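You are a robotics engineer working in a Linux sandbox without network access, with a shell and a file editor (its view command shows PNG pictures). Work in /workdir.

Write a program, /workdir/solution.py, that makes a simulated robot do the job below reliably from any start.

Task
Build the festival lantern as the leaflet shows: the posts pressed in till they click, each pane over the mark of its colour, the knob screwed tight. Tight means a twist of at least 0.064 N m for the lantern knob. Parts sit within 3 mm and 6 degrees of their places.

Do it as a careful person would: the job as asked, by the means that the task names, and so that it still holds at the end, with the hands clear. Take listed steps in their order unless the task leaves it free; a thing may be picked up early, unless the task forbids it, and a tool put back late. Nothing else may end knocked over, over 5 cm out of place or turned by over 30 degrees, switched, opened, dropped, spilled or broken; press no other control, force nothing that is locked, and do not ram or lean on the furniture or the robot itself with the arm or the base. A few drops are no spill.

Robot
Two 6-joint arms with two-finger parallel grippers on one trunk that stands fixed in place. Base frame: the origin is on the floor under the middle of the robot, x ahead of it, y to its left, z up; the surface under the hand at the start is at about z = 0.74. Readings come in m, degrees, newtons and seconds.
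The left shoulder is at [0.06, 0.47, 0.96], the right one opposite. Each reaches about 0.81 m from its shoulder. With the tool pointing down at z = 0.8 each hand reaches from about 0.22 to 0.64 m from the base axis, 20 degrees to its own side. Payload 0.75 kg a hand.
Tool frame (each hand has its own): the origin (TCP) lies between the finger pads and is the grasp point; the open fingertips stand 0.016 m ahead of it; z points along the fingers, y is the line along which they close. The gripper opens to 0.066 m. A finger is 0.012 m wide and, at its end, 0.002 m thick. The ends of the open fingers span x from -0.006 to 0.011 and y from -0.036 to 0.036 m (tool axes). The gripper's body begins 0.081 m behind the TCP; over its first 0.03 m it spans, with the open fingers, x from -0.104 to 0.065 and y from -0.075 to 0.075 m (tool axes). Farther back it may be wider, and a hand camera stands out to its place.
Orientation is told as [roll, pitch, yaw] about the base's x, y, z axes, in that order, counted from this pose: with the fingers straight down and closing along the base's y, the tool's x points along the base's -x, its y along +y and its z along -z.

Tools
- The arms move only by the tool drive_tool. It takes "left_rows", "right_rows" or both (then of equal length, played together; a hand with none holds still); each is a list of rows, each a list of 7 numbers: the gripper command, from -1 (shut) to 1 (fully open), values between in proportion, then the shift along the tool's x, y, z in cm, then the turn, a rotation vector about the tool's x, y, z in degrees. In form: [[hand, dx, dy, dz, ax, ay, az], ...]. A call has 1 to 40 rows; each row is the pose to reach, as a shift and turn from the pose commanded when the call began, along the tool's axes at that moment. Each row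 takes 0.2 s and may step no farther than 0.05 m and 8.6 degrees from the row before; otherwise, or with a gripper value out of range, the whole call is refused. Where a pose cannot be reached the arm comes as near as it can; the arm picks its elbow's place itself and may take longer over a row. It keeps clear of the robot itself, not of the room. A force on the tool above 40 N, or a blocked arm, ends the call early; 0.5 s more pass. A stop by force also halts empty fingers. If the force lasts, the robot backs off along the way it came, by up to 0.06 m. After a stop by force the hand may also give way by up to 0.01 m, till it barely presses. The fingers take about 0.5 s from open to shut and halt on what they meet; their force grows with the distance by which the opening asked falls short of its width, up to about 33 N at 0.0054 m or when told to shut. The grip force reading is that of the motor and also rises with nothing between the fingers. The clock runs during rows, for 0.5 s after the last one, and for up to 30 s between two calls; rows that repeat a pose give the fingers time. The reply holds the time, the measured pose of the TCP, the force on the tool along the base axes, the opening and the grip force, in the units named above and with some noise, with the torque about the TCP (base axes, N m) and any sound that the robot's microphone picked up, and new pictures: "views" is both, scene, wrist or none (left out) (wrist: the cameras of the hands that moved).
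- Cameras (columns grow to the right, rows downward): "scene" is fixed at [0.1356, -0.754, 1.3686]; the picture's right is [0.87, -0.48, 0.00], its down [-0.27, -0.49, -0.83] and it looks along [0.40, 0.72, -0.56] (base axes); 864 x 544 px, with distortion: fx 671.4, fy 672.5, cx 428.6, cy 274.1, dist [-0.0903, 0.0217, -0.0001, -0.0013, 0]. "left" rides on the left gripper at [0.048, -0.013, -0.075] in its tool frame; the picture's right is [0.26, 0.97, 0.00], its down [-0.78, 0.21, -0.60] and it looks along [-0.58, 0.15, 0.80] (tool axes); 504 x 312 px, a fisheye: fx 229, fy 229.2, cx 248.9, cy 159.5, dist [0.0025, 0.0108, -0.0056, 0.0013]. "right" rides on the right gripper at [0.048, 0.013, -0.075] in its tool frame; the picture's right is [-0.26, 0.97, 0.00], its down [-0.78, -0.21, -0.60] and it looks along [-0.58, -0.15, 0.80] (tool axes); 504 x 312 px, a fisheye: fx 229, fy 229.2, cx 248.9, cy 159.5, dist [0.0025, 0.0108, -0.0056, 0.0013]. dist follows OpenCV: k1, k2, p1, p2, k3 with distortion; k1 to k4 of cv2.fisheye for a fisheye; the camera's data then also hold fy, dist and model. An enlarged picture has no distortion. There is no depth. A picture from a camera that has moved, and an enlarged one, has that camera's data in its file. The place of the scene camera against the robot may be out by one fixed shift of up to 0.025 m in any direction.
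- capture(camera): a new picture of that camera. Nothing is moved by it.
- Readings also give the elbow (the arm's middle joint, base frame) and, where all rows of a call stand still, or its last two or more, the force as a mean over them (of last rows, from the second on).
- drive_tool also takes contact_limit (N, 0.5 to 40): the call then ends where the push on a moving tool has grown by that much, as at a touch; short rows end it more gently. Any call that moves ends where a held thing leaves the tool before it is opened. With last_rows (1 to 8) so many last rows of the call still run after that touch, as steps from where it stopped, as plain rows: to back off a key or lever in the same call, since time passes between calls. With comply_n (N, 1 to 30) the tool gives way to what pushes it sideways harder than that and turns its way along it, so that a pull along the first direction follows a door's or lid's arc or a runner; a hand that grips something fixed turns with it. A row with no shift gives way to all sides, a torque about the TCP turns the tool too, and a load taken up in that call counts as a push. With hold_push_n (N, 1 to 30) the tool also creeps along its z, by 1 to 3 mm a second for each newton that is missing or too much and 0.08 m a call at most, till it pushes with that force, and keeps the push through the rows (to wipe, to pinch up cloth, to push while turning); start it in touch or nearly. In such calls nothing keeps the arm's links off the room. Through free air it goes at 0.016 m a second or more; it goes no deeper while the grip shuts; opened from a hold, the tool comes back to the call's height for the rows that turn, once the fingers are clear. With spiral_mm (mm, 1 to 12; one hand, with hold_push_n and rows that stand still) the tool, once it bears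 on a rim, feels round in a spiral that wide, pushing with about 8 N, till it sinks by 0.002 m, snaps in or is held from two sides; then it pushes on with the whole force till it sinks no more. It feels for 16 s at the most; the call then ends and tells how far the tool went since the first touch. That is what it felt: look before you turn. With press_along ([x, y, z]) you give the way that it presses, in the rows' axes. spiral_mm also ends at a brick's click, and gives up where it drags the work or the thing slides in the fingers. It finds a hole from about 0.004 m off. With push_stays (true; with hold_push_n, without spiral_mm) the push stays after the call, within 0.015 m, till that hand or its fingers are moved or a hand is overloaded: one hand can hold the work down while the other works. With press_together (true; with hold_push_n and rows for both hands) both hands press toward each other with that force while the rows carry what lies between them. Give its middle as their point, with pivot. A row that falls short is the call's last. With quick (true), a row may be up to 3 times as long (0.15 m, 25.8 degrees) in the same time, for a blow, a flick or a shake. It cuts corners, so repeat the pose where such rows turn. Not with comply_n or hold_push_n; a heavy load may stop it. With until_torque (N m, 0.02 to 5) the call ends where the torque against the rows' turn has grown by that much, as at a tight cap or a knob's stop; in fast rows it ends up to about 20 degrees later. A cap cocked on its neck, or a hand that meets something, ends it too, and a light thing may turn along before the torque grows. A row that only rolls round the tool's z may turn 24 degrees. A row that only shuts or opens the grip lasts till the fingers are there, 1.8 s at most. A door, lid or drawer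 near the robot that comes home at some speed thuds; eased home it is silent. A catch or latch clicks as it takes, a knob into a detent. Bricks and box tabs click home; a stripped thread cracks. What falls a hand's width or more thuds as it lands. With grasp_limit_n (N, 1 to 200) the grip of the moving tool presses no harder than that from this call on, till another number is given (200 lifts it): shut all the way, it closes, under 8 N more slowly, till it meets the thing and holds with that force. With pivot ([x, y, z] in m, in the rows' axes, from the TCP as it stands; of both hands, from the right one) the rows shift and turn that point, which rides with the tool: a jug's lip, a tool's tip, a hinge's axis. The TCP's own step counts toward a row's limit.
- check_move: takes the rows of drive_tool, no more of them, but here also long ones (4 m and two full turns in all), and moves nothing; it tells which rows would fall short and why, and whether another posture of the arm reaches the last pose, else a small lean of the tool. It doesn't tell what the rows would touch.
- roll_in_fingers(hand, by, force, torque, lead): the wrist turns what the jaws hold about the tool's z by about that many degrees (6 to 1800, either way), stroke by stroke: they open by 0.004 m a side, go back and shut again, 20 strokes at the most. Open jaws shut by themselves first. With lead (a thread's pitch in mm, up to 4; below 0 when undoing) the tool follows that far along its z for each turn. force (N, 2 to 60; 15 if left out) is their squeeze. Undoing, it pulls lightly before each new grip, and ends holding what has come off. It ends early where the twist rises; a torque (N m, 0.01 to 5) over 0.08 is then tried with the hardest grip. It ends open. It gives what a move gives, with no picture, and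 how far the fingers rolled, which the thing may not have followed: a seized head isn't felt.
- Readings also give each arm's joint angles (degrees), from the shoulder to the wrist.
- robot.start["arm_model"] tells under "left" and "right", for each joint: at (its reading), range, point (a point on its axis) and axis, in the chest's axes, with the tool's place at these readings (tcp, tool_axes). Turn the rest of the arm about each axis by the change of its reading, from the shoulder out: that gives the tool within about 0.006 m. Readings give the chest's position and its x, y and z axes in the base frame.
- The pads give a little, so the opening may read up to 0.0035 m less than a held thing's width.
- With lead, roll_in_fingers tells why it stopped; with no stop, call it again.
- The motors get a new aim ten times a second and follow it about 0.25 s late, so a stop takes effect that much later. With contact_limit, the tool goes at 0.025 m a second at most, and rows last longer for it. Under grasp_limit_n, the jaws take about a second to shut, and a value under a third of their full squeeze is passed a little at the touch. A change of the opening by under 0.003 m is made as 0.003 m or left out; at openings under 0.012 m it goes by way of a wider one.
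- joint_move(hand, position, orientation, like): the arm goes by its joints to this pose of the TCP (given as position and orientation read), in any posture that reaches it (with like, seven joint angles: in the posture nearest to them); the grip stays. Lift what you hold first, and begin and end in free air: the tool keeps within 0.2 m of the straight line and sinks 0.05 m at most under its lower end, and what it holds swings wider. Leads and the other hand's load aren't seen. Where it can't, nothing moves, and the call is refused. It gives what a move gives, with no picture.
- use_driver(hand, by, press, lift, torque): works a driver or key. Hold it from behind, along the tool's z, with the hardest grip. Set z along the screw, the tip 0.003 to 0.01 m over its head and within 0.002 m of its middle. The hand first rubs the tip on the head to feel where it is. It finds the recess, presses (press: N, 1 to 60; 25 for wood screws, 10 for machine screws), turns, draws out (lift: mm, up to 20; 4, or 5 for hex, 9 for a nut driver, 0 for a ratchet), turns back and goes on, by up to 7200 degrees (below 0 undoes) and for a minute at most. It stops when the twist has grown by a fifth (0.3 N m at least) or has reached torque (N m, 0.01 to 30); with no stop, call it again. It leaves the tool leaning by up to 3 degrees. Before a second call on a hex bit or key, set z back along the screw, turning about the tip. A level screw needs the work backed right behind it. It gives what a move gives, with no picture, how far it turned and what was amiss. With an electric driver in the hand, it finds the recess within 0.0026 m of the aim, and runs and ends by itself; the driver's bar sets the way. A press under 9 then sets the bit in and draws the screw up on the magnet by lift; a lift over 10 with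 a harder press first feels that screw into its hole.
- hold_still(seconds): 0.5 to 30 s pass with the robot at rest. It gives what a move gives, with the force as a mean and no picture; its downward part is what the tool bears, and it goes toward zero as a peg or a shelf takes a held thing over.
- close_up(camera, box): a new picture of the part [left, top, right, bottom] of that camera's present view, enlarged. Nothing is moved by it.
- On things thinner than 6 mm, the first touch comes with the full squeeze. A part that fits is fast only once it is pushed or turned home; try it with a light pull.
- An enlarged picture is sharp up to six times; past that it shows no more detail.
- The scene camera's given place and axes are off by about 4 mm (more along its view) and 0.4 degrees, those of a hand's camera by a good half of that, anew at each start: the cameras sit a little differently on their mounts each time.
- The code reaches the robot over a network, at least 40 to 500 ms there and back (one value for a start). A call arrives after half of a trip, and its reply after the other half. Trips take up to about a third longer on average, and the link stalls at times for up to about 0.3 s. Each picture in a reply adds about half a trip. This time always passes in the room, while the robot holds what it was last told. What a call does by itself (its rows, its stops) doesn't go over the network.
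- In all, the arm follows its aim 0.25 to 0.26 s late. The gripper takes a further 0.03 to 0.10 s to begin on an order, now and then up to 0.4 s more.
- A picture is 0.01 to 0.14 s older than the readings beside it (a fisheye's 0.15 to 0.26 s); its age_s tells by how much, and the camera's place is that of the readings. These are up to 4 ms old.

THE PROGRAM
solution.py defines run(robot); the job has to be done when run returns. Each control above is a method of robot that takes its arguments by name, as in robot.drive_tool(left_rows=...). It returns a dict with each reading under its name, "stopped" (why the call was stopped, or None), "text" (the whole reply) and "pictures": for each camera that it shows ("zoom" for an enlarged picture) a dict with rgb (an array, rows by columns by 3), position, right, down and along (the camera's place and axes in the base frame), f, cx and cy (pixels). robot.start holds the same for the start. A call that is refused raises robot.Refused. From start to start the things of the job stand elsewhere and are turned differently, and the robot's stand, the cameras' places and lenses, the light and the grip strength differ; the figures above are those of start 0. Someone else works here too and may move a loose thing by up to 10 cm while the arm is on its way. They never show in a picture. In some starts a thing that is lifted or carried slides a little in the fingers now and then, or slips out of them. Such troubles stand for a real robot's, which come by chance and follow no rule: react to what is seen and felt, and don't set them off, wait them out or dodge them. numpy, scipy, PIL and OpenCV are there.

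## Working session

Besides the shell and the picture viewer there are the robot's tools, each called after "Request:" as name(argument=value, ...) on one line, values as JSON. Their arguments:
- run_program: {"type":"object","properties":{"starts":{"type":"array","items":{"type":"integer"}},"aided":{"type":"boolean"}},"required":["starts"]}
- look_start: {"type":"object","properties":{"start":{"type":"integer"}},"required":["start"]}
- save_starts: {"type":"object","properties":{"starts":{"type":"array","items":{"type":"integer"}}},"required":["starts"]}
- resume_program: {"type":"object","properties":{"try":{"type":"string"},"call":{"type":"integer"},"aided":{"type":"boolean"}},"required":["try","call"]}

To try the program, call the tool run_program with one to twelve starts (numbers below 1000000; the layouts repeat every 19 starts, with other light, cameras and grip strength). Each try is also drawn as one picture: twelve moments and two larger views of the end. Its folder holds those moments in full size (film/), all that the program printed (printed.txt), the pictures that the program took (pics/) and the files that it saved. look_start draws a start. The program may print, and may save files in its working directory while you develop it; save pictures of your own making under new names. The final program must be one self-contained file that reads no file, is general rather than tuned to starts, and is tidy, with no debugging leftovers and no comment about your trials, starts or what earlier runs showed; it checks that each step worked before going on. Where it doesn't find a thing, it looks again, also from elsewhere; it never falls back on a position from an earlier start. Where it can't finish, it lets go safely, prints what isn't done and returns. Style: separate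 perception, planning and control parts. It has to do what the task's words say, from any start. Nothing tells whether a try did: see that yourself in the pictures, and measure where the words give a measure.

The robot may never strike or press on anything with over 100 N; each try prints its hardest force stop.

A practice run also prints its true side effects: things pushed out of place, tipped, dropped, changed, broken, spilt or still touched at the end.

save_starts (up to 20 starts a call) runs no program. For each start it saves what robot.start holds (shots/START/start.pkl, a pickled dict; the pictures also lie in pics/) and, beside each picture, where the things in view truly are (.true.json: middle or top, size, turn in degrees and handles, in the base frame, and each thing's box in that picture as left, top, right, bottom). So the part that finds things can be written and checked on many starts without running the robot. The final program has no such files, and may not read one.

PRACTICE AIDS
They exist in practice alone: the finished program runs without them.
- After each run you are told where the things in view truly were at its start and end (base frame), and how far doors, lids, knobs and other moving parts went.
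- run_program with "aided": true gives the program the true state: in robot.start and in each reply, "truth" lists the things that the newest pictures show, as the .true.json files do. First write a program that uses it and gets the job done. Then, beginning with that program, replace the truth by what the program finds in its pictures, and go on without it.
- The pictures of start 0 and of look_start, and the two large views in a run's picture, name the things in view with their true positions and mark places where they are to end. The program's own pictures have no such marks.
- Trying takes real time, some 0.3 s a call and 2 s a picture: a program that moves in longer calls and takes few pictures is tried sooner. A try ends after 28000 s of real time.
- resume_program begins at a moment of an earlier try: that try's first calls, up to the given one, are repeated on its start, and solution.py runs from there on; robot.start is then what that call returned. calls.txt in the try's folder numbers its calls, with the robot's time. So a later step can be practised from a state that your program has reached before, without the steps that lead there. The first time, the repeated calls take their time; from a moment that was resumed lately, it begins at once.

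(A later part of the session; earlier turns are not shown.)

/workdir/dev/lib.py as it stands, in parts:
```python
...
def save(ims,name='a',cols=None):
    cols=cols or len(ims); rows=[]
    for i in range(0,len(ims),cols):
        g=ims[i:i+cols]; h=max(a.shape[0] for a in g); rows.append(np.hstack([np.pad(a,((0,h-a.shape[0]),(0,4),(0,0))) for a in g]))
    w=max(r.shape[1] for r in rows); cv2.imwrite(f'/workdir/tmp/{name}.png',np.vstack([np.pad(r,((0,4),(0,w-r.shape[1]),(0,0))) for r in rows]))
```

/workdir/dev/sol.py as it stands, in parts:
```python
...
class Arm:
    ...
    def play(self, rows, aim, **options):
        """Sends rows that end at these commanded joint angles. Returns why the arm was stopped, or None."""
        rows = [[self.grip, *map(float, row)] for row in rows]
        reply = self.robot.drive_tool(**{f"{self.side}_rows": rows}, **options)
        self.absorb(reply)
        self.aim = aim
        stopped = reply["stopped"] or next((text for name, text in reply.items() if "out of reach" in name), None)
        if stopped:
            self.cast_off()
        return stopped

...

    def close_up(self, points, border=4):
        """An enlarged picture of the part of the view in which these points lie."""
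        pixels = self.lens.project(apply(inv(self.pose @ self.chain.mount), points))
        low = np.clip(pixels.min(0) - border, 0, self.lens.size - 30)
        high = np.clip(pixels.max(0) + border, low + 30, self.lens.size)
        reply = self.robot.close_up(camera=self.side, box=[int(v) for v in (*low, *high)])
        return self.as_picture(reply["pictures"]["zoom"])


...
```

Request:
run_program(starts=[245,247,248,249,250,251,252,253,254,255,256,257])

```text
start 245: the program ran to its end; ended at 1301 s after 760 calls; force stops 0; side effects: none; picture: runs/051_start245/film.png
truly, at the start (base frame, m): lantern base middle [0.355, -0.099, 0.751], turned 87.0 degrees; electric candle middle [0.397, -0.257, 0.773], turned -108.0 degrees; pink lantern pane middle [0.361, 0.26, 0.796], turned -95.0 degrees; orange lantern pane middle [0.224, 0.271, 0.796], turned -95.0 degrees; teal lantern pane middle [0.407, 0.256, 0.796], turned -95.0 degrees; pink lantern pane middle [0.453, 0.253, 0.796], turned -95.0 degrees; orange lantern pane middle [0.316, 0.264, 0.796], turned -95.0 degrees; teal lantern pane middle [0.27, 0.268, 0.796], turned -95.0 degrees; lantern crown ring middle [0.262, -0.34, 0.757], turned -90.0 degrees; lantern dome middle [0.41, -0.365, 0.777], turned 117.0 degrees; lantern post middle [0.214, 0.152, 0.81], turned -95.0 degrees; lantern post middle [0.26, 0.148, 0.81], turned -95.0 degrees; lantern post middle [0.306, 0.144, 0.81], turned -95.0 degrees; lantern post middle [0.352, 0.141, 0.81], turned -95.0 degrees; lantern post middle [0.397, 0.137, 0.81], turned -95.0 degrees; lantern post middle [0.443, 0.133, 0.81], turned -95.0 degrees
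truly, at the end (base frame, m): lantern base middle [0.319, -0.019, 0.751], turned -158.0 degrees; pink lantern pane middle [0.286, -0.061, 0.814], turned 142.0 degrees; orange lantern pane middle [0.339, -0.069, 0.814], turned 22.0 degrees; teal lantern pane middle [0.265, -0.011, 0.814], turned -98.0 degrees; pink lantern pane middle [0.352, 0.024, 0.814], turned -38.0 degrees; orange lantern pane middle [0.299, 0.032, 0.814], turned 22.0 degrees; teal lantern pane middle [0.372, -0.026, 0.814], turned 82.0 degrees; lantern crown ring middle [0.319, -0.019, 0.873], turned -98.0 degrees; lantern dome middle [0.317, -0.019, 0.904], turned 142.0 degrees; lantern post middle [0.327, 0.043, 0.813], turned 22.0 degrees; lantern post middle [0.27, 0.019, 0.813], turned 22.0 degrees; lantern post middle [0.376, 0.005, 0.813], turned 22.0 degrees; lantern post middle [0.262, -0.042, 0.813], turned 22.0 degrees; lantern post middle [0.368, -0.057, 0.813], turned 22.0 degrees; lantern post middle [0.311, -0.08, 0.813], turned 82.0 degrees; lantern knob middle [0.317, -0.019, 0.938], turned -74.0 degrees
Setback at the knob: stopped in row 7 (right hand): the held thing left the tool; the commanded pose is now the measured one. Trying again.
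The lantern is built and its knob is tight.

start 247: the program ran to its end; ended at 1155 s after 625 calls; force stops 0; side effects: none; picture: runs/051_start247/film.png
truly, at the start (base frame, m): lantern base middle [0.466, 0.046, 0.751], turned -140.0 degrees; electric candle middle [0.555, -0.152, 0.773], turned -90.0 degrees; pink lantern pane middle [0.514, 0.369, 0.796], turned -92.0 degrees; orange lantern pane middle [0.376, 0.373, 0.796], turned -92.0 degrees; teal lantern pane middle [0.56, 0.367, 0.796], turned -92.0 degrees; pink lantern pane middle [0.606, 0.366, 0.796], turned -92.0 degrees; orange lantern pane middle [0.468, 0.37, 0.796], turned -92.0 degrees; teal lantern pane middle [0.422, 0.371, 0.796], turned -92.0 degrees; lantern crown ring middle [0.412, -0.24, 0.757], turned -90.0 degrees; lantern dome middle [0.556, -0.291, 0.776], turned 67.0 degrees; lantern post middle [0.373, 0.253, 0.81], turned -92.0 degrees; lantern post middle [0.419, 0.251, 0.81], turned -92.0 degrees; lantern post middle [0.465, 0.25, 0.81], turned -92.0 degrees; lantern post middle [0.511, 0.249, 0.81], turned -92.0 degrees; lantern post middle [0.557, 0.247, 0.81], turned -92.0 degrees; lantern post middle [0.603, 0.246, 0.81], turned -92.0 degrees
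truly, at the end (base frame, m): lantern base middle [0.344, -0.026, 0.751], turned 24.0 degrees; pink lantern pane middle [0.312, -0.068, 0.814], turned 144.0 degrees; orange lantern pane middle [0.365, -0.075, 0.814], turned 24.0 degrees; teal lantern pane middle [0.291, -0.02, 0.814], turned -96.0 degrees; orange lantern pane middle [0.323, 0.024, 0.814], turned 24.0 degrees; teal lantern pane middle [0.398, -0.032, 0.814], turned 84.0 degrees; lantern crown ring middle [0.344, -0.026, 0.873], turned -36.0 degrees; lantern dome middle [0.344, -0.027, 0.904], turned 88.0 degrees; lantern post middle [0.351, 0.036, 0.813], turned 24.0 degrees; lantern post middle [0.294, 0.011, 0.813], turned 24.0 degrees; lantern post middle [0.401, -0.001, 0.813], turned 24.0 degrees; lantern post middle [0.288, -0.051, 0.813], turned 24.0 degrees; lantern post middle [0.394, -0.062, 0.813], turned 24.0 degrees; lantern post middle [0.338, -0.087, 0.813], turned 23.0 degrees; lantern knob middle [0.344, -0.027, 0.938], turned 12.0 degrees; blue post tray middle [0.489, 0.324, 0.753], turned -91.0 degrees
The lantern is built and its knob is tight.

start 248: the program ran to its end; ended at 1220 s after 693 calls; force stops 0; side effects: none; picture: runs/051_start248/film.png
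truly, at the start (base frame, m): lantern base middle [0.367, 0.059, 0.751], turned 34.0 degrees; electric candle middle [0.48, -0.152, 0.773], turned 18.0 degrees; pink lantern pane middle [0.398, 0.374, 0.796], turned -84.0 degrees; orange lantern pane middle [0.261, 0.36, 0.796], turned -84.0 degrees; teal lantern pane middle [0.444, 0.378, 0.796], turned -84.0 degrees; pink lantern pane middle [0.49, 0.383, 0.796], turned -84.0 degrees; orange lantern pane middle [0.352, 0.369, 0.796], turned -84.0 degrees; teal lantern pane middle [0.307, 0.364, 0.796], turned -84.0 degrees; lantern crown ring middle [0.312, -0.24, 0.757], turned -90.0 degrees; lantern dome middle [0.457, -0.282, 0.777], turned 27.0 degrees; lantern post middle [0.273, 0.241, 0.81], turned -84.0 degrees; lantern post middle [0.318, 0.245, 0.81], turned -84.0 degrees; lantern post middle [0.364, 0.25, 0.81], turned -84.0 degrees; lantern post middle [0.41, 0.254, 0.81], turned -84.0 degrees; lantern post middle [0.456, 0.259, 0.81], turned -84.0 degrees; lantern knob middle [0.344, -0.379, 0.754], turned -9.0 degrees
truly, at the end (base frame, m): lantern base middle [0.305, -0.007, 0.751], turned -159.0 degrees; pink lantern pane middle [0.271, -0.049, 0.814], turned 141.0 degrees; orange lantern pane middle [0.325, -0.057, 0.814], turned 22.0 degrees; teal lantern pane middle [0.252, 0.001, 0.814], turned -99.0 degrees; pink lantern pane middle [0.339, 0.035, 0.814], turned -39.0 degrees; orange lantern pane middle [0.286, 0.043, 0.814], turned 21.0 degrees; teal lantern pane middle [0.358, -0.015, 0.814], turned 82.0 degrees; lantern crown ring middle [0.305, -0.008, 0.873], turned -39.0 degrees; lantern dome middle [0.306, -0.009, 0.904], turned 31.0 degrees; lantern post middle [0.314, 0.054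, 0.813], turned 21.0 degrees; lantern post middle [0.257, 0.032, 0.813], turned 22.0 degrees; lantern post middle [0.363, 0.015, 0.813], turned 22.0 degrees; lantern post middle [0.247, -0.03, 0.813], turned 21.0 degrees; lantern post middle [0.353, -0.046, 0.813], turned 21.0 degrees; lantern post middle [0.296, -0.068, 0.813], turned 81.0 degrees; lantern knob middle [0.306, -0.009, 0.938], turned -26.0 degrees
The lantern is built and its knob is tight.

start 249: the program ran to its end; ended at 892 s after 430 calls; force stops 0; side effects: none; picture: runs/051_start249/film.png
truly, at the start (base frame, m): lantern base middle [0.372, -0.033, 0.751], turned -175.0 degrees; electric candle middle [0.586, -0.356, 0.769], turned -114.0 degrees; pink lantern pane middle [0.401, 0.279, 0.796], turned -85.0 degrees; orange lantern pane middle [0.263, 0.266, 0.796], turned -85.0 degrees; teal lantern pane middle [0.446, 0.284, 0.796], turned -85.0 degrees; pink lantern pane middle [0.492, 0.288, 0.796], turned -85.0 degrees; orange lantern pane middle [0.355, 0.275, 0.796], turned -85.0 degrees; teal lantern pane middle [0.309, 0.271, 0.796], turned -85.0 degrees; lantern crown ring middle [0.312, -0.34, 0.757], turned -90.0 degrees; lantern dome middle [0.448, -0.34, 0.776], turned -90.0 degrees; lantern post middle [0.274, 0.147, 0.81], turned -85.0 degrees; lantern post middle [0.32, 0.151, 0.81], turned -85.0 degrees; lantern post middle [0.366, 0.156, 0.81], turned -85.0 degrees; lantern post middle [0.412, 0.16, 0.81], turned -85.0 degrees; lantern post middle [0.458, 0.164, 0.81], turned -85.0 degrees; lantern post middle [0.503, 0.168, 0.81], turned -85.0 degrees
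truly, at the end (base frame, m): lantern base middle [0.316, -0.017, 0.751], turned -154.0 degrees; electric candle middle [0.314, -0.02, 0.785], turned -68.0 degrees; pink lantern pane middle [0.401, 0.279, 0.796], turned -85.0 degrees; orange lantern pane middle [0.263, 0.266, 0.796], turned -85.0 degrees; teal lantern pane middle [0.446, 0.284, 0.796], turned -85.0 degrees; pink lantern pane middle [0.492, 0.288, 0.796], turned -85.0 degrees; orange lantern pane middle [0.355, 0.275, 0.796], turned -85.0 degrees; teal lantern pane middle [0.309, 0.271, 0.796], turned -85.0 degrees; lantern crown ring middle [0.312, -0.34, 0.757], turned -90.0 degrees; lantern dome middle [0.448, -0.34, 0.776], turned -90.0 degrees; lantern post middle [0.274, 0.147, 0.81], turned -85.0 degrees; lantern post middle [0.32, 0.151, 0.81], turned -85.0 degrees; lantern post middle [0.366, 0.156, 0.81], turned -85.0 degrees; lantern post middle [0.412, 0.16, 0.81], turned -85.0 degrees; lantern post middle [0.458, 0.164, 0.81], turned -85.0 degrees; lantern post middle [0.503, 0.168, 0.81], turned -85.0 degrees
Setback at the candle: the candle does not sit right. Trying again.
Setback at the candle: the fingers cannot get at the toppled candle. Trying again.
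Setback at the candle: the fingers cannot get at the toppled candle. Trying again.
Setback at the candle: the fingers cannot get at the toppled candle. Trying again.
Stopped at the candle: cannot find the candle.
Not done: the candle, a post, pressing a post in, a post, pressing a post in, a post, pressing a post in, a post, pressing a post in, a post, pressing a post in, a post, pressing a post in, a pane, a pane, a pane, a pane, a pane, a pane, the ring, the dome, the knob, screwing the knob tight, clearing the hands

start 250: the program ran to its end; ended at 341 s after 182 calls; force stops 0; side effects: none; picture: runs/051_start250/film.png
truly, at the start (base frame, m): lantern base middle [0.363, 0.005, 0.751], turned 29.0 degrees; electric candle middle [0.669, -0.266, 0.769], turned 64.0 degrees; pink lantern pane middle [0.459, 0.331, 0.796], turned -94.0 degrees; orange lantern pane middle [0.321, 0.34, 0.796], turned -94.0 degrees; teal lantern pane middle [0.504, 0.328, 0.796], turned -94.0 degrees; pink lantern pane middle [0.55, 0.325, 0.796], turned -94.0 degrees; orange lantern pane middle [0.413, 0.334, 0.796], turned -94.0 degrees; teal lantern pane middle [0.367, 0.337, 0.796], turned -94.0 degrees; lantern crown ring middle [0.362, -0.29, 0.757], turned -90.0 degrees; lantern dome middle [0.498, -0.29, 0.776], turned -90.0 degrees; lantern post middle [0.313, 0.22, 0.81], turned -94.0 degrees; lantern post middle [0.359, 0.217, 0.81], turned -94.0 degrees; lantern post middle [0.405, 0.214, 0.81], turned -94.0 degrees; lantern post middle [0.451, 0.211, 0.81], turned -94.0 degrees; lantern post middle [0.497, 0.208, 0.81], turned -94.0 degrees; lantern post middle [0.543, 0.206, 0.81], turned -94.0 degrees
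truly, at the end (base frame, m): lantern base middle [0.325, -0.016, 0.751], turned 27.0 degrees; electric candle middle [0.669, -0.266, 0.769], turned 64.0 degrees; pink lantern pane middle [0.459, 0.331, 0.796], turned -94.0 degrees; orange lantern pane middle [0.321, 0.34, 0.796], turned -94.0 degrees; teal lantern pane middle [0.504, 0.328, 0.796], turned -94.0 degrees; pink lantern pane middle [0.55, 0.325, 0.796], turned -94.0 degrees; orange lantern pane middle [0.413, 0.334, 0.796], turned -94.0 degrees; teal lantern pane middle [0.367, 0.337, 0.796], turned -94.0 degrees; lantern crown ring middle [0.362, -0.29, 0.757], turned -90.0 degrees; lantern dome middle [0.498, -0.29, 0.776], turned -90.0 degrees; lantern post middle [0.313, 0.22, 0.81], turned -94.0 degrees; lantern post middle [0.359, 0.217, 0.81], turned -94.0 degrees; lantern post middle [0.405, 0.214, 0.81], turned -94.0 degrees; lantern post middle [0.451, 0.211, 0.81], turned -94.0 degrees; lantern post middle [0.497, 0.208, 0.81], turned -94.0 degrees; lantern post middle [0.543, 0.206, 0.81], turned -94.0 degrees
Setback at the candle: the fingers cannot get at the candle. Trying again.
Setback at the candle: the fingers cannot get at the candle. Trying again.
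Setback at the candle: the fingers cannot get at the candle. Trying again.
Setback at the candle: the fingers cannot get at the candle. Trying again.
Setback at the candle: the fingers cannot get at the candle. Trying again.
Stopped at the candle: the fingers cannot get at the candle.
Not done: the candle, a post, pressing a post in, a post, pressing a post in, a post, pressing a post in, a post, pressing a post in, a post, pressing a post in, a post, pressing a post in, a pane, a pane, a pane, a pane, a pane, a pane, the ring, the dome, the knob, screwing the knob tight, clearing the hands

start 251: the program ran to its end; ended at 1181 s after 758 calls; force stops 0; side effects: none; picture: runs/051_start251/film.png
truly, at the start (base frame, m): lantern base middle [0.314, 0.054, 0.751], turned -107.0 degrees; electric candle middle [0.535, -0.259, 0.769], turned 61.0 degrees; pink lantern pane middle [0.364, 0.379, 0.796], turned -94.0 degrees; orange lantern pane middle [0.226, 0.39, 0.796], turned -94.0 degrees; teal lantern pane middle [0.41, 0.376, 0.796], turned -94.0 degrees; pink lantern pane middle [0.456, 0.372, 0.796], turned -94.0 degrees; orange lantern pane middle [0.318, 0.383, 0.796], turned -94.0 degrees; teal lantern pane middle [0.272, 0.386, 0.796], turned -94.0 degrees; lantern crown ring middle [0.262, -0.24, 0.757], turned -90.0 degrees; lantern dome middle [0.398, -0.24, 0.776], turned -90.0 degrees; lantern post middle [0.217, 0.27, 0.81], turned -94.0 degrees; lantern post middle [0.263, 0.266, 0.81], turned -94.0 degrees; lantern post middle [0.309, 0.263, 0.81], turned -94.0 degrees; lantern post middle [0.355, 0.259, 0.81], turned -94.0 degrees; lantern post middle [0.401, 0.256, 0.81], turned -94.0 degrees; lantern post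 middle [0.447, 0.252, 0.81], turned -94.0 degrees
truly, at the end (base frame, m): lantern base middle [0.29, -0.005, 0.751], turned 22.0 degrees; pink lantern pane middle [0.257, -0.048, 0.814], turned 143.0 degrees; orange lantern pane middle [0.31, -0.056, 0.814], turned -158.0 degrees; teal lantern pane middle [0.236, 0.003, 0.814], turned -98.0 degrees; pink lantern pane middle [0.322, 0.037, 0.814], turned -38.0 degrees; orange lantern pane middle [0.269, 0.044, 0.814], turned 22.0 degrees; teal lantern pane middle [0.343, -0.013, 0.814], turned 82.0 degrees; lantern crown ring middle [0.289, -0.006, 0.873], turned -98.0 degrees; lantern dome middle [0.289, -0.007, 0.904], turned -56.0 degrees; lantern post middle [0.298, 0.056, 0.813], turned 23.0 degrees; lantern post middle [0.241, 0.033, 0.813], turned 23.0 degrees; lantern post middle [0.347, 0.018, 0.813], turned 22.0 degrees; lantern post middle [0.232, -0.029, 0.813], turned 22.0 degrees; lantern post middle [0.339, -0.043, 0.813], turned 23.0 degrees; lantern post middle [0.281, -0.067, 0.813], turned 22.0 degrees; lantern knob middle [0.289, -0.007, 0.938], turned -16.0 degrees
Setback at the dome: the dome is not where it was. Trying again.
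The lantern is built and its knob is tight.

start 252: the program ran to its end; ended at 1356 s after 773 calls; force stops 0; side effects: none; picture: runs/051_start252/film.png
truly, at the start (base frame, m): lantern base middle [0.35, -0.199, 0.751], turned -19.0 degrees; electric candle middle [0.64, -0.401, 0.769], turned -81.0 degrees; pink lantern pane middle [0.405, 0.183, 0.796], turned -88.0 degrees; orange lantern pane middle [0.267, 0.178, 0.796], turned -88.0 degrees; teal lantern pane middle [0.451, 0.185, 0.796], turned -88.0 degrees; pink lantern pane middle [0.497, 0.186, 0.796], turned -88.0 degrees; orange lantern pane middle [0.359, 0.181, 0.796], turned -88.0 degrees; teal lantern pane middle [0.313, 0.18, 0.796], turned -88.0 degrees; lantern crown ring middle [0.312, -0.44, 0.757], turned -90.0 degrees; lantern dome middle [0.448, -0.44, 0.776], turned -90.0 degrees; lantern post middle [0.271, 0.058, 0.81], turned -88.0 degrees; lantern post middle [0.317, 0.06, 0.81], turned -88.0 degrees; lantern post middle [0.363, 0.061, 0.81], turned -88.0 degrees; lantern post middle [0.409, 0.063, 0.81], turned -88.0 degrees; lantern post middle [0.455, 0.065, 0.81], turned -88.0 degrees; lantern post middle [0.501, 0.066, 0.81], turned -88.0 degrees
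truly, at the end (base frame, m): lantern base middle [0.293, -0.079, 0.751], turned -128.0 degrees; pink lantern pane middle [0.287, -0.132, 0.814], turned 172.0 degrees; orange lantern pane middle [0.336, -0.112, 0.814], turned 52.0 degrees; teal lantern pane middle [0.244, -0.099, 0.814], turned -68.0 degrees; pink lantern pane middle [0.301, -0.026, 0.814], turned -8.0 degrees; orange lantern pane middle [0.25, -0.047, 0.814], turned -128.0 degrees; teal lantern pane middle [0.343, -0.059, 0.814], turned 112.0 degrees; lantern crown ring middle [0.293, -0.08, 0.873], turned -68.0 degrees; lantern dome middle [0.292, -0.08, 0.904], turned -60.0 degrees; lantern post middle [0.27, -0.022, 0.813], turned -68.0 degrees; lantern post middle [0.232, -0.071, 0.813], turned 112.0 degrees; lantern post middle [0.255, -0.128, 0.813], turned 53.0 degrees; lantern post middle [0.355, -0.088, 0.813], turned -8.0 degrees; lantern post middle [0.317, -0.137, 0.813], turned 53.0 degrees; lantern knob middle [0.292, -0.08, 0.938], turned -45.0 degrees; blue roof tray middle [0.365, -0.44, 0.746], turned -90.0 degrees
Setback at the dome: the dome is not where it was. Trying again.
The lantern is built and its knob is tight.

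start 253: the program ran to its end; ended at 1358 s after 704 calls; force stops 0; side effects: none; picture: runs/051_start253/film.png
truly, at the start (base frame, m): lantern base middle [0.387, -0.153, 0.751], turned 13.0 degrees; electric candle middle [0.604, -0.514, 0.769], turned -167.0 degrees; pink lantern pane middle [0.4, 0.188, 0.796], turned -85.0 degrees; orange lantern pane middle [0.263, 0.175, 0.796], turned -85.0 degrees; teal lantern pane middle [0.446, 0.193, 0.796], turned -85.0 degrees; pink lantern pane middle [0.492, 0.197, 0.796], turned -85.0 degrees; orange lantern pane middle [0.354, 0.184, 0.796], turned -85.0 degrees; teal lantern pane middle [0.309, 0.18, 0.796], turned -85.0 degrees; lantern crown ring middle [0.312, -0.44, 0.757], turned -90.0 degrees; lantern dome middle [0.448, -0.44, 0.776], turned -90.0 degrees; lantern post middle [0.274, 0.056, 0.81], turned -85.0 degrees; lantern post middle [0.32, 0.06, 0.81], turned -85.0 degrees; lantern post middle [0.366, 0.064, 0.81], turned -85.0 degrees; lantern post middle [0.411, 0.069, 0.81], turned -85.0 degrees; lantern post middle [0.457, 0.073, 0.81], turned -85.0 degrees; lantern post middle [0.503, 0.077, 0.81], turned -85.0 degrees
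truly, at the end (base frame, m): lantern base middle [0.289, -0.083, 0.751], turned -124.0 degrees; pink lantern pane middle [0.287, -0.136, 0.814], turned 176.0 degrees; orange lantern pane middle [0.335, -0.112, 0.814], turned 57.0 degrees; teal lantern pane middle [0.241, -0.106, 0.814], turned -64.0 degrees; pink lantern pane middle [0.292, -0.028, 0.814], turned -4.0 degrees; orange lantern pane middle [0.245, -0.052, 0.814], turned -124.0 degrees; teal lantern pane middle [0.338, -0.059, 0.814], turned 116.0 degrees; lantern crown ring middle [0.289, -0.083, 0.873], turned -64.0 degrees; lantern dome middle [0.289, -0.084, 0.904], turned -54.0 degrees; lantern post middle [0.262, -0.027, 0.813], turned -63.0 degrees; lantern post middle [0.228, -0.079, 0.813], turned 116.0 degrees; lantern post middle [0.255, -0.134, 0.813], turned 58.0 degrees; lantern post middle [0.351, -0.086, 0.813], turned -4.0 degrees; lantern post middle [0.317, -0.138, 0.813], turned 117.0 degrees; lantern knob middle [0.289, -0.084, 0.938], turned 8.0 degrees; blue roof tray middle [0.365, -0.44, 0.746], turned -90.0 degrees
The lantern is built and its knob is tight.

start 254: the program ran to its end; ended at 1136 s after 728 calls; force stops 0; side effects: none; picture: runs/051_start254/film.png
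truly, at the start (base frame, m): lantern base middle [0.289, -0.085, 0.751], turned -21.0 degrees; electric candle middle [0.541, -0.349, 0.769], turned -47.0 degrees; pink lantern pane middle [0.363, 0.277, 0.796], turned -92.0 degrees; orange lantern pane middle [0.225, 0.282, 0.796], turned -92.0 degrees; teal lantern pane middle [0.408, 0.275, 0.796], turned -92.0 degrees; pink lantern pane middle [0.454, 0.273, 0.796], turned -92.0 degrees; orange lantern pane middle [0.317, 0.278, 0.796], turned -92.0 degrees; teal lantern pane middle [0.271, 0.28, 0.796], turned -92.0 degrees; lantern crown ring middle [0.262, -0.34, 0.757], turned -90.0 degrees; lantern dome middle [0.398, -0.34, 0.776], turned -90.0 degrees; lantern post middle [0.22, 0.162, 0.81], turned -92.0 degrees; lantern post middle [0.266, 0.16, 0.81], turned -92.0 degrees; lantern post middle [0.312, 0.159, 0.81], turned -92.0 degrees; lantern post middle [0.358, 0.157, 0.81], turned -92.0 degrees; lantern post middle [0.404, 0.155, 0.81], turned -92.0 degrees; lantern post middle [0.45, 0.153, 0.81], turned -92.0 degrees
truly, at the end (base frame, m): lantern base middle [0.296, -0.022, 0.751], turned -159.0 degrees; pink lantern pane middle [0.263, -0.064, 0.814], turned 141.0 degrees; orange lantern pane middle [0.316, -0.073, 0.814], turned -159.0 degrees; teal lantern pane middle [0.243, -0.014, 0.814], turned -99.0 degrees; pink lantern pane middle [0.329, 0.02, 0.814], turned -38.0 degrees; orange lantern pane middle [0.277, 0.028, 0.814], turned 21.0 degrees; teal lantern pane middle [0.349, -0.031, 0.814], turned 82.0 degrees; lantern crown ring middle [0.296, -0.023, 0.873], turned -39.0 degrees; lantern dome middle [0.295, -0.024, 0.904], turned 147.0 degrees; lantern post middle [0.248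, 0.016, 0.813], turned 22.0 degrees; lantern post middle [0.305, 0.039, 0.813], turned 21.0 degrees; lantern post middle [0.238, -0.045, 0.813], turned 22.0 degrees; lantern post middle [0.354, 0.0, 0.813], turned 21.0 degrees; lantern post middle [0.287, -0.084, 0.813], turned 21.0 degrees; lantern post middle [0.345, -0.061, 0.813], turned 82.0 degrees; lantern knob middle [0.295, -0.024, 0.938], turned 75.0 degrees
The lantern is built and its knob is tight.

start 255: the program ran to its end; ended at 1253 s after 724 calls; force stops 0; side effects: none; picture: runs/051_start255/film.png
truly, at the start (base frame, m): lantern base middle [0.404, 0.092, 0.751], turned 29.0 degrees; electric candle middle [0.666, -0.153, 0.769], turned -180.0 degrees; pink lantern pane middle [0.45, 0.416, 0.796], turned -89.0 degrees; orange lantern pane middle [0.312, 0.414, 0.796], turned -89.0 degrees; teal lantern pane middle [0.496, 0.417, 0.796], turned -89.0 degrees; pink lantern pane middle [0.542, 0.418, 0.796], turned -89.0 degrees; orange lantern pane middle [0.404, 0.416, 0.796], turned -89.0 degrees; teal lantern pane middle [0.358, 0.415, 0.796], turned -89.0 degrees; lantern crown ring middle [0.362, -0.19, 0.757], turned -90.0 degrees; lantern dome middle [0.376, -0.371, 0.772], turned -40.0 degrees; lantern post middle [0.314, 0.294, 0.81], turned -89.0 degrees; lantern post middle [0.36, 0.295, 0.81], turned -89.0 degrees; lantern post middle [0.406, 0.296, 0.81], turned -89.0 degrees; lantern post middle [0.452, 0.297, 0.81], turned -89.0 degrees; lantern post middle [0.498, 0.297, 0.81], turned -89.0 degrees; lantern post middle [0.544, 0.298, 0.81], turned -89.0 degrees
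truly, at the end (base frame, m): lantern base middle [0.293, 0.026, 0.751], turned -157.0 degrees; electric candle middle [0.293, 0.026, 0.783], turned 123.0 degrees; pink lantern pane middle [0.262, -0.017, 0.814], turned 144.0 degrees; orange lantern pane middle [0.314, -0.024, 0.814], turned -157.0 degrees; teal lantern pane middle [0.24, 0.032, 0.814], turned -97.0 degrees; pink lantern pane middle [0.325, 0.069, 0.814], turned -37.0 degrees; orange lantern pane middle [0.272, 0.075, 0.814], turned 23.0 degrees; teal lantern pane middle [0.347, 0.02, 0.814], turned 83.0 degrees; lantern crown ring middle [0.293, 0.027, 0.873], turned -37.0 degrees; lantern dome middle [0.292, 0.027, 0.904], turned 59.0 degrees; lantern post middle [0.244, 0.063, 0.813], turned 22.0 degrees; lantern post middle [0.301, 0.088, 0.813], turned 24.0 degrees; lantern post middle [0.236, 0.001, 0.813], turned 24.0 degrees; lantern post middle [0.35, 0.05, 0.813], turned 24.0 degrees; lantern post middle [0.286, -0.036, 0.813], turned 23.0 degrees; lantern post middle [0.343, -0.011, 0.813], turned 24.0 degrees
The lantern is built and its knob is tight.

start 256: the program ran to its end; ended at 1137 s after 706 calls; force stops 0; side effects: none; picture: runs/051_start256/film.png
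truly, at the start (base frame, m): lantern base middle [0.282, -0.071, 0.751], turned 20.0 degrees; electric candle middle [0.483, -0.266, 0.769], turned 124.0 degrees; pink lantern pane middle [0.361, 0.22, 0.796], turned -92.0 degrees; orange lantern pane middle [0.223, 0.225, 0.796], turned -92.0 degrees; teal lantern pane middle [0.407, 0.218, 0.796], turned -92.0 degrees; pink lantern pane middle [0.453, 0.216, 0.796], turned -92.0 degrees; orange lantern pane middle [0.315, 0.222, 0.796], turned -92.0 degrees; teal lantern pane middle [0.269, 0.224, 0.796], turned -92.0 degrees; lantern crown ring middle [0.262, -0.39, 0.757], turned -90.0 degrees; lantern dome middle [0.398, -0.39, 0.776], turned -90.0 degrees; lantern post middle [0.218, 0.105, 0.81], turned -92.0 degrees; lantern post middle [0.264, 0.104, 0.81], turned -92.0 degrees; lantern post middle [0.31, 0.102, 0.81], turned -92.0 degrees; lantern post middle [0.356, 0.1, 0.81], turned -92.0 degrees; lantern post middle [0.402, 0.098, 0.81], turned -92.0 degrees; lantern post middle [0.448, 0.096, 0.81], turned -92.0 degrees
truly, at the end (base frame, m): lantern base middle [0.299, -0.054, 0.751], turned -161.0 degrees; electric candle middle [0.299, -0.054, 0.783], turned -17.0 degrees; pink lantern pane middle [0.263, -0.094, 0.814], turned 139.0 degrees; orange lantern pane middle [0.315, -0.105, 0.814], turned 19.0 degrees; teal lantern pane middle [0.246, -0.043, 0.814], turned -101.0 degrees; pink lantern pane middle [0.334, -0.013, 0.814], turned -40.0 degrees; orange lantern pane middle [0.281, -0.003, 0.814], turned 19.0 degrees; teal lantern pane middle [0.351, -0.064, 0.814], turned 80.0 degrees; lantern crown ring middle [0.298, -0.054, 0.873], turned -41.0 degrees; lantern dome middle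 [0.298, -0.054, 0.904], turned -50.0 degrees; lantern post middle [0.311, 0.007, 0.813], turned 19.0 degrees; lantern post middle [0.252, -0.013, 0.813], turned 19.0 degrees; lantern post middle [0.357, -0.034, 0.813], turned 18.0 degrees; lantern post middle [0.24, -0.074, 0.813], turned 19.0 degrees; lantern post middle [0.345, -0.094, 0.813], turned 18.0 degrees; lantern post middle [0.287, -0.114, 0.813], turned 78.0 degrees
The lantern is built and its knob is tight.

start 257: the program ran to its end; ended at 1095 s after 695 calls; force stops 0; side effects: none; picture: runs/051_start257/film.png
truly, at the start (base frame, m): lantern base middle [0.301, -0.003, 0.751], turned -170.0 degrees; electric candle middle [0.536, -0.252, 0.769], turned 10.0 degrees; pink lantern pane middle [0.404, 0.312, 0.796], turned -92.0 degrees; orange lantern pane middle [0.266, 0.317, 0.796], turned -92.0 degrees; teal lantern pane middle [0.45, 0.31, 0.796], turned -92.0 degrees; pink lantern pane middle [0.495, 0.308, 0.796], turned -92.0 degrees; orange lantern pane middle [0.358, 0.314, 0.796], turned -92.0 degrees; teal lantern pane middle [0.312, 0.315, 0.796], turned -92.0 degrees; lantern crown ring middle [0.312, -0.29, 0.757], turned -90.0 degrees; lantern dome middle [0.456, -0.365, 0.777], turned 155.0 degrees; lantern post middle [0.261, 0.197, 0.81], turned -92.0 degrees; lantern post middle [0.307, 0.195, 0.81], turned -92.0 degrees; lantern post middle [0.353, 0.194, 0.81], turned -92.0 degrees; lantern post middle [0.399, 0.192, 0.81], turned -92.0 degrees; lantern post middle [0.445, 0.19, 0.81], turned -92.0 degrees; lantern post middle [0.491, 0.188, 0.81], turned -92.0 degrees
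truly, at the end (base frame, m): lantern base middle [0.3, -0.006, 0.751], turned 23.0 degrees; pink lantern pane middle [0.268, -0.05, 0.814], turned 144.0 degrees; orange lantern pane middle [0.321, -0.055, 0.814], turned -156.0 degrees; teal lantern pane middle [0.247, 0.001, 0.814], turned -97.0 degrees; pink lantern pane middle [0.332, 0.037, 0.814], turned -37.0 degrees; orange lantern pane middle [0.278, 0.043, 0.814], turned 23.0 degrees; teal lantern pane middle [0.353, -0.013, 0.814], turned 83.0 degrees; lantern crown ring middle [0.299, -0.006, 0.873], turned -37.0 degrees; lantern dome middle [0.299, -0.007, 0.904], turned 180.0 degrees; lantern post middle [0.25, 0.031, 0.813], turned 23.0 degrees; lantern post middle [0.307, 0.056, 0.813], turned 24.0 degrees; lantern post middle [0.243, -0.031, 0.813], turned 23.0 degrees; lantern post middle [0.357, 0.019, 0.813], turned 23.0 degrees; lantern post middle [0.293, -0.068, 0.813], turned 23.0 degrees; lantern post middle [0.35, -0.043, 0.813], turned 83.0 degrees; lantern knob middle [0.299, -0.007, 0.938], turned -69.0 degrees
The lantern is built and its knob is tight.
```

```bash
cd /workdir; ls runs/051_start249/pics | grep png | sed -n 30,75p | tr '\n' ' '; echo; sed -n 60,135p runs/051_start249/calls.txt | tr '\n' ';' | sed 's/drive_tool/d/g; s/close_up/Z/g'; echo;  ls runs/051_start250/pics | grep png | tr '\n' ' '
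```

```text
060_right.png 061_zoom.png 062_zoom.png 063_zoom.png 064_zoom.png 067_right.png 068_zoom.png 071_zoom.png 085_zoom.png 088_zoom.png 096_zoom.png 099_zoom.png 100_zoom.png 119_zoom.png 122_zoom.png 125_zoom.png 127_zoom.png 130_zoom.png 132_right.png 133_zoom.png 135_right.png 136_zoom.png 137_zoom.png 140_zoom.png 142_zoom.png 144_zoom.png 147_right.png 148_zoom.png 149_zoom.png 151_zoom.png 153_zoom.png 156_zoom.png 158_right.png 159_zoom.png 160_zoom.png 162_zoom.png 165_zoom.png 167_zoom.png 171_zoom.png 173_zoom.png 175_zoom.png 178_zoom.png 180_right.png 181_zoom.png 183_right.png 184_zoom.png 
60 117.4 s d;61 118.6 s d;62 121.7 s d;63 123.1 s d;64 124.2 s d;65 125.4 s d;66 127.5 s d;67 127.6 s Z;68 135.1 s d;69 135.2 s Z;70 136.8 s d;71 138.5 s d;72 139.7 s d;73 141.8 s d;74 143.6 s d;75 145.6 s d;76 145.8 s Z;77 152.0 s d;78 152.2 s Z;79 152.4 s Z;80 153.9 s d;81 156.0 s d;82 157.3 s d;83 159.3 s d;84 161.4 s d;85 163.0 s d;86 164.1 s d;87 165.7 s d;88 166.8 s d;89 168.4 s d;90 169.5 s d;91 171.1 s d;92 172.2 s d;93 173.2 s d;94 174.4 s d;95 176.5 s d;96 176.6 s Z;97 178.5 s d;98 180.1 s d;99 180.3 s Z;100 181.9 s d;101 182.0 s Z;102 185.2 s d;103 185.3 s Z;104 190.6 s d;105 190.7 s Z;106 193.9 s d;107 194.1 s capture;108 194.9 s Z;109 197.4 s d;110 197.6 s capture;111 197.9 s Z;112 198.1 s Z;113 201.7 s d;114 201.8 s Z;115 204.9 s d;116 205.1 s Z;117 210.4 s d;118 210.6 s Z;119 220.3 s d;120 220.4 s capture;121 220.8 s Z;122 221.0 s Z;123 226.6 s d;124 226.7 s Z;125 229.7 s d;126 229.8 s Z;127 234.6 s d;128 234.7 s Z;129 242.2 s d;130 242.3 s capture;131 242.7 s Z;132 242.9 s Z;133 246.6 s d;134 246.7 s Z;135 249.8 s d;
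000_left.png 000_right.png 000_scene.png 004_right.png 007_right.png 008_zoom.png 011_right.png 012_zoom.png 014_right.png 015_zoom.png 018_right.png 019_zoom.png 022_right.png 023_zoom.png 027_left.png 028_zoom.png 031_left.png 032_zoom.png 034_left.png 035_zoom.png 039_left.png 040_zoom.png 042_left.png 043_zoom.png 046_left.png 047_zoom.png 050_zoom.png 051_zoom.png 054_zoom.png 057_right.png 059_zoom.png 060_zoom.png 061_zoom.png 062_zoom.png 063_zoom.png 067_zoom.png 082_zoom.png 084_zoom.png 100_zoom.png 104_zoom.png 118_zoom.png 121_zoom.png 123_right.png 124_zoom.png 127_right.png 128_zoom.png 129_zoom.png 131_zoom.png 133_zoom.png 136_zoom.png 140_zoom.png 142_right.png 143_zoom.png 145_right.png 146_zoom.png 147_zoom.png 149_zoom.png 152_zoom.png 154_zoom.png 158_zoom.png 160_right.png 161_zoom.png 163_right.png 164_zoom.png 165_zoom.png 168_zoom.png 170_zoom.png 172_zoom.png 176_zoom.png 178_right.png 179_zoom.png 181_right.png 182_zoom.png 183_zoom.png 186_zoom.png 188_zoom.png 190_zoom.png 194_zoom.png 196_right.png 197_zoom.png 199_right.png 200_zoom.png 201_zoom.png 204_zoom.png 206_zoom.png 208_zoom.png 
```

```bash
cd /workdir; sed -n 1,330p dev/src/e_world.py
```

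```text
NOWHERE = shift(5, 0, 0)


class Thing:
    """A shape at a pose. It rides with its holder: another thing, an arm or nothing."""

    def __init__(self, kind, pose, holder=None):
        self.kind, self.shape, self.local, self.holder = kind, SHAPES[kind], pose, holder
        self.colour, self.handling = None, HANDLING.get(kind)
        self.slot, self.home = pose, None      # its first place, on its holder, and where it was last picked up
        self.failed_grips = []                 # the lines along which the fingers have closed on it in vain

    @property
    def pose(self):
        return self.local if self.holder is None else self.holder.pose @ self.local

    @property
    def position(self):
        return self.pose[:3, 3]

    @property
    def toppled(self):
        return self.kind in RESTING_TILTS and tilt_of(self.pose) > 25 * DEG

    @property
    def guise(self):
        """The name of the shape by which a camera places the thing."""
        if self.kind == "pane" and not isinstance(self.holder, Thing):
            return "held pane"
        return "lying dome" if self.kind == "dome" and self.toppled else self.kind

    def put(self, pose, holder=None):
        self.holder, self.local = holder, pose if holder is None else inv(holder.pose) @ pose


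class World:
    """All things whose places are known."""

    def __init__(self):
        self.things = [Thing("robot", np.eye(4))]
        self.floor = TABLE + 0.145       # the hands stay above all that may stand there, till it has been seen

    def add(self, kind, pose, holder=None):
        self.things.append(Thing(kind, pose, holder))
        return self.things[-1]

    def on(self, holder, kind=None):
        return [thing for thing in self.things if thing.holder is holder and kind in (None, thing.kind)]

    def on_tray(self, pose, height):
        """A pose on the table or, if it lies in the tray, that pose raised to a height over the tray's floor."""
        tray = self.on(None, "tray")[0].pose
        place = apply(inv(tray), pose[:3, 3])[:2]
        if np.any(np.abs(place) > TRAY_INSIDE):
            return pose
        return frame(pose[:3, :3], (*pose[:2, 3], apply(tray, (*place, TRAY_FLOOR + height))[2]))

    def family(self, thing):
        return [thing, *self.on(thing)]

    def landmarks(self, thing):
        """The parts on a thing that help to place it.

        The bare marks tell more than the first few posts, and the ring more than what lies in its shadow.
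        """
        parts = [part for part in self.on(thing) if part.kind not in ROUND_KINDS]
        return self.on(thing, "ring") or (parts if thing.kind == "rack" or len(parts) >= 6 else [])

    def group(self, thing):
        return Group([(SHAPES[thing.guise], np.eye(4))] + [(part.shape, part.local) for part in self.landmarks(thing)])

    def scenery(self, without=()):
        return [(thing.shape, thing.pose) for thing in self.things if thing not in without]


class Clearance:
    """Tells how far a hand and its load stay from the table and from the things not ignored."""

    def __init__(self, world, openings, load=None, ignore=()):
        """The fingers may move between the openings. load is a shape with its pose in the tool's frame."""
        self.cloud = np.vstack([apply(pose, shape.cloud) for shape, pose in world.scenery(ignore)])
        halves = np.ravel(openings) / 2
        parts = [(Solid(np.vstack([solid.corners + (0, side * half, 0) for half in halves])), np.eye(4))
                 for finger, side in zip(FINGERS, (1, -1)) for solid in finger.solids]
        parts += [(solid, np.eye(4)) for solid in HAND.solids]
        if load:
            parts.append((load[0].hull, load[1]))
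        self.planes = [solid.planes @ inv(pose) for solid, pose in parts]
        corners = [apply(pose, solid.corners) for solid, pose in parts]
        self.bounds = [(c.min(0) - 0.03, c.max(0) + 0.03) for c in corners]
        self.corners, self.floor = np.vstack(corners), world.floor

    def __call__(self, tool):
        corners = apply(tool, self.corners)
        room = min(corners[:, 2].min() - self.floor, 0.03)
        near = self.cloud[self.cloud[:, 2] > corners[:, 2].min() - 0.03]
        local = apply(inv(tool), near[norm(near - tool[:3, 3], axis=1) < 0.3])
        for planes, (low, high) in zip(self.planes, self.bounds):
            points = local[np.all((local > low) & (local < high), axis=1)]
            if len(points):
                room = min(room, (points @ planes[:, :3].T + planes[:, 3]).max(1).min())
        return room


ROUTE_MARGIN = 0.018


def plan_route(chain, clearance, q, goal):
    """Joint angles along a way between two postures that keeps clear of everything, or None."""
    ends = [chain.pose(q), chain.pose(goal)]
    rooms = [clearance(end) for end in ends]

    def free_leg(a, b):
        path = chain.swing(a, b)
        for before, after in zip([a] + path, path):
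            for pose in (chain.pose((before + after) / 2), chain.pose(after)):
                need = min(room - 2 * MM + 0.25 * norm(pose[:3, 3] - end[:3, 3]) for end, room in zip(ends, rooms))
                if clearance(pose) < min(need, ROUTE_MARGIN):
                    return None
        return path

    def through(vias):
        stops, path = [q, *vias, goal], []
        for a, b in zip(stops, stops[1:]):
            leg = None if b is None else free_leg(a, b)
            if leg is None:
                return None
            path += leg + leg[-1:]
        return path

    def raised(seed, z):
        pose = chain.pose(seed)
        pose[2, 3] = max(pose[2, 3], z)
        inward = unit((chain.shoulder - pose[:3, 3]) * [1, 1, 0])
        options = (chain.joints(frame(position=inward * back) @ pose, seed) for back in np.arange(0, 0.13, 0.01))
        return next((option for option in options if option is not None), None)

    def proposals():
        yield []
        for z in np.arange(min(end[2, 3] for end in ends) + 0.03, 1.13, 0.025):
            yield [raised(end, z) for end, pose in zip((q, goal), ends) if pose[2, 3] < z]
        random = np.random.default_rng(0)
        for _ in range(150):
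            seeds = [q + (goal - q) * share for share in np.sort(random.random(random.integers(1, 3)))]
            yield [chain.joints(frame(position=random.normal((0, 0, 0.05), 0.06)) @ chain.pose(seed), seed)
                   for seed in seeds]

    return next((path for path in map(through, proposals()) if path), None)


def view_posture(chain, target, distance, roll=0.0, tilt=0.0, lean=0.0, off=22 * DEG):
    """Joint angles at which the camera sees a point from a distance, so far off the tool's axis, or None."""
    rotation = tool_rotation(bearing(target - chain.shoulder) + roll, tilt, lean)
    sight = chain.mount[:3, 3] * [1, 0, 1] + distance * np.array([-np.sin(off), 0, np.cos(off)])
    return chain.joints(frame(rotation, target - rotation @ sight))


def free_view(chain, clearance, target, distance, *angles):
    """Like view_posture, but from farther off where the hand would otherwise come near to something."""
    for more in np.arange(0, 0.2, 0.025):
        q = view_posture(chain, target, distance + more, *angles)
        if q is not None and clearance(chain.pose(q)) > 0.025:
            return q
    return None


def grips_at(point, yaws, tilts, spot=PAD):
    """Poses of the tool, in a thing's frame, with a spot of the tool at a point. Takes millimetres and degrees."""
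    return [frame(tool_rotation(yaw * DEG, tilt * DEG), np.array(point) * MM) @ shift(*-spot)
            for tilt in tilts for yaw in yaws]


def turned(poses, angles):
    return [upright((0, 0, 0), angle * DEG) @ pose for angle in angles for pose in poses]


class Handling:
    """How one kind of part is taken and put in. Lengths are given in millimetres.

    width is what the fingers close on and opening how far they open for it; angles are the turns that
    leave the part as it was; foot is its lowest point and depth how far that goes into the seat;
    lift frees it from where it stood, and watch is the height from which the seat shows past it.
    """

    def __init__(self, grips, width, opening, angles=(), depth=0, lift=0, watch=0, foot=0, spare_grips=()):
        self.grips, self.spare_grips, self.angles = grips, spare_grips, angles
        self.width, self.opening, self.depth = width * MM, opening * MM, depth * MM
        self.lift, self.watch, self.foot = lift * MM, watch * MM, UP * foot * MM


ROUND, SIXFOLD, TWOFOLD = range(0, 360, 20), range(0, 360, 60), (0, 180)
HANDLING = {
    "candle": Handling(grips_at((0, 0, 31), ROUND, (15, 25, 35)), 38, 62, ROUND, 6, 25, 25),
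    "post": Handling(grips_at((0, 0, 82), range(30, 390, 60), (0, 12, 22, 32)), 17, 38, SIXFOLD, 13, 32, 15, foot=-13),
    "pane": Handling(turned([grips_at((tilt / 3, 0, 92), [0], [tilt])[0] for tilt in (0, 12, -12, 24, -24)], TWOFOLD),
                     3, 24, TWOFOLD, 106, 30, 20),
    "ring": Handling(turned(grips_at((0, 54.8, 7), TWOFOLD, (0, 12, -12)), SIXFOLD), 29, 52, SIXFOLD, 10, 25, 20),
    "dome": Handling(grips_at((0, 0, 48), ROUND, (0, 12, 24, 34)), 23, 48, ROUND, 6, 25, 25),
    "knob": Handling(turned(grips_at((-PAD[0] / MM, 0, 9.5), [0], [0]), ROUND), 24, 44, ROUND, 5, 25, 42,
                     spare_grips=[grip for z in (9.5, 15.5) for grip in grips_at((0, 0, z), ROUND, (0, 8, 16))]),
    "base": Handling(turned(grips_at((0, 48.1, -2), TWOFOLD, (0, 15, -15)), SIXFOLD), 57, 66),
}
RIGHTING_LIFT = 40 * MM
PIN_GRIPS = grips_at((0, 0, POST_BODY / MM - 1), range(30, 390, 60), (0, 12, 22), FINGERTIP)


def lantern_grips(parts):
    """The grips by which the lantern, with these parts on it, is best drawn over the table, and their handling."""
    panes, posts, candles, rings, domes = ([part.local for part in parts if part.kind == kind]
                                           for kind in ("pane", "post", "candle", "ring", "dome"))
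    for kind, tops in (("dome", domes), ("ring", rings)):
        if tops:
            return [tops[0] @ grip for grip in HANDLING[kind].grips], HANDLING[kind]
    if panes:
        return [pane @ grip for pane in panes for grip in grips_at((0, 0, 92), TWOFOLD, [0])], HANDLING["pane"]
    if posts:
        return [upright(post[:3, 3], bearing(post[:3, 3])) @ grip
                for post in posts for grip in grips_at((0, 0, 99), (90, 270), [0])], HANDLING["post"]
    if candles:
        return grips_at((0, 0, 14), ROUND, (0, 15)), HANDLING["candle"]
    return HANDLING["base"].grips, HANDLING["base"]


def pinched(thing, grip):
    """A part's pose in the tool's frame once the fingers have centred it. A pane also lies flat between them."""
    pose = shift(y=-apply(thing.local @ grip, PAD)[1]) @ thing.local
    flatten = turn(np.cross((pose @ grip)[:3, 1], (0, 1, 0))) if thing.kind == "pane" else np.eye(3)
    return frame(flatten, PAD - flatten @ PAD) @ pose


def rise_over(thing, grip):
    """How far above a grip the fingertips are clear of the thing."""
    return apply(thing.pose, thing.shape.corners)[:, 2].max() - apply(thing.pose @ grip, PAD)[2] + 0.02


def short_of(thing, grip, distance):
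    """The tool's pose so far before a grip. It comes from above, but to a toppled part along its fingers."""
    return thing.pose @ grip @ shift(z=-distance) if thing.toppled else shift(z=distance) @ thing.pose @ grip


def strain(q):
    """How awkward a posture is: near 0 for an easy one."""
    if q is None:
        return np.inf
    elbow, forearm, wrist, roll = q[2:] / DEG
    stretch = (max(52 - elbow, 0) / 14) ** 2 + (max(42 - elbow, 0) / 6) ** 2
    return stretch + (max(40 - wrist, 0) / 18) ** 2 + (forearm / 45) ** 2 + (roll / 130) ** 2


def calibration_postures(chain, clearance, base, count):
    """Postures that show the base and differ as much as they can; the plainest one comes first."""
    pool = []
    for angles in itertools.product((0, 40, -40, 80, -80), (10, -12, 28), (0, 25, -25)):
        q = free_view(chain, clearance, base[:3, 3], 0.25, *np.array(angles) * DEG)
        eye = None if q is None else (chain.pose(q) @ chain.mount)[:3, 3]
        if strain(q) < 2.5 and ROBOT_PLATE.hides(eye, apply(base, BASE.corners), 0.01).mean() < 0.2:
            pool.append(q)
    chosen = pool[:1]
    while len(chosen) < min(count, len(pool)):
        chosen.append(max(pool, key=lambda q: min(norm((q - other) * [1, 1, 1, 1.5, 1, 0.7]) for other in chosen)))
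    return chosen[:1] + sorted(chosen[1:], key=lambda q: q[5])


def strain_over(chain, pose, rise):
    """The strain of going straight up and down between a pose and a height above it."""
    low = chain.joints(pose)
    return np.inf if low is None else max(strain(low), strain(chain.joints(shift(z=rise) @ pose, low)))


def slant(grip, scale):
    return ((np.pi - tilt_of(grip)) / scale) ** 2


def crowding(room):
    return np.inf if room < 1.5 * MM else (max(9 * MM - room, 0) / (5 * MM)) ** 2


def shunned(thing, tool):
    """A cost for closing the fingers along a line on which they have missed the thing before."""
    return sum(3 * (tool[:3, 1] @ axis) ** 8 for axis in thing.failed_grips)


def leans_toward(shoulder, point):
    """Ever greater turns about a point, which bring a hand over it nearer to the shoulder. The first is none."""
    axis = unit(np.cross(UP, shoulder - point))
    return [frame(turn(axis * angle * DEG), point) @ shift(*-point) for angle in (0, 1, 2, 3.5)]


def choose_seat(chain, clearance, handling, seat, held):
    """The easiest of the ways in which a part held like this fits its seat: the cost and the part's pose."""
    best = (np.inf, None)
    for angle in handling.angles:
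        pose = seat @ upright((0, 0, 0), angle * DEG)
        cost = strain_over(chain, pose @ inv(held), handling.depth + handling.watch)
        if cost < best[0]:
            best = min(best, (cost + crowding(clearance(pose @ inv(held))), pose), key=lambda option: option[0])
    return best


def choose_grip(chain, world, thing, seat):
    """The grip by which a part is most easily taken and put in its seat, or None."""
    handling = thing.handling
    clearance = Clearance(world, (handling.width, handling.opening), ignore=[thing])

    def first_cost(grip):
        pose = thing.pose @ grip
        rise = max(rise_over(thing, grip), handling.lift)
        return strain_over(chain, pose, rise) + slant(grip, 35 * DEG) + shunned(thing, pose)

    best = (np.inf, None)
    for grips in (handling.grips, handling.spare_grips):
        for cost, grip in sorted(((first_cost(grip), grip) for grip in grips), key=lambda option: option[0]):
            if cost < best[0]:
                cost += crowding(clearance(thing.pose @ grip))
            if cost < best[0]:
                cost += choose_seat(chain, clearance, handling, seat, inv(grip))[0]
            if cost < best[0]:
                best = (cost, grip)
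        if best[1] is not None:
            break
    return best[1]


def lying_grips(thing):
    """Grips across the waist of a toppled part, each with a cost for how far it is from a square and central one."""
    axis, waist = thing.pose[:3, 2], apply(thing.pose, UP * WAISTS[thing.kind])
    for yaw, tilt, higher in itertools.product(range(0, 360, 15), (45, 35, 20, 0, -20, -35, -45), (0, 2, 4)):
        rotation = tool_rotation(bearing(axis) + yaw * DEG, tilt * DEG)
        askew = np.arcsin(rotation[:, 1] @ axis)
        if abs(askew) < 18 * DEG:
```

```bash
cd /workdir; cat > /tmp/mo.py <<'E'
import sys,glob
from PIL import Image, ImageDraw
out,cols=sys.argv[1],int(sys.argv[2]); fs=[]
for a in sys.argv[3:]:
    if '_start' in a and not a.endswith('png'): d=a; continue
    fs.append(a if a.endswith('png') else glob.glob(f'runs/{d}/pics/{a}*.png')[0])
W=1500//cols; H=W
o=Image.new('RGB',(W*cols,H*((len(fs)+cols-1)//cols)))
for k,f in enumerate(fs):
    i=Image.open(f).convert('RGB'); s=min(W/i.width,H/i.height); i=i.resize((int(i.width*s),int(i.height*s)))
    ImageDraw.Draw(i).text((3,3),f.split('/')[-1],fill='yellow'); o.paste(i,((k%cols)*W,(k//cols)*H))
o.save(out)
E
python3 /tmp/mo.py /tmp/c249.png 3 051_start249 096 099 100 119 122 125
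```

```text
(no output)
```

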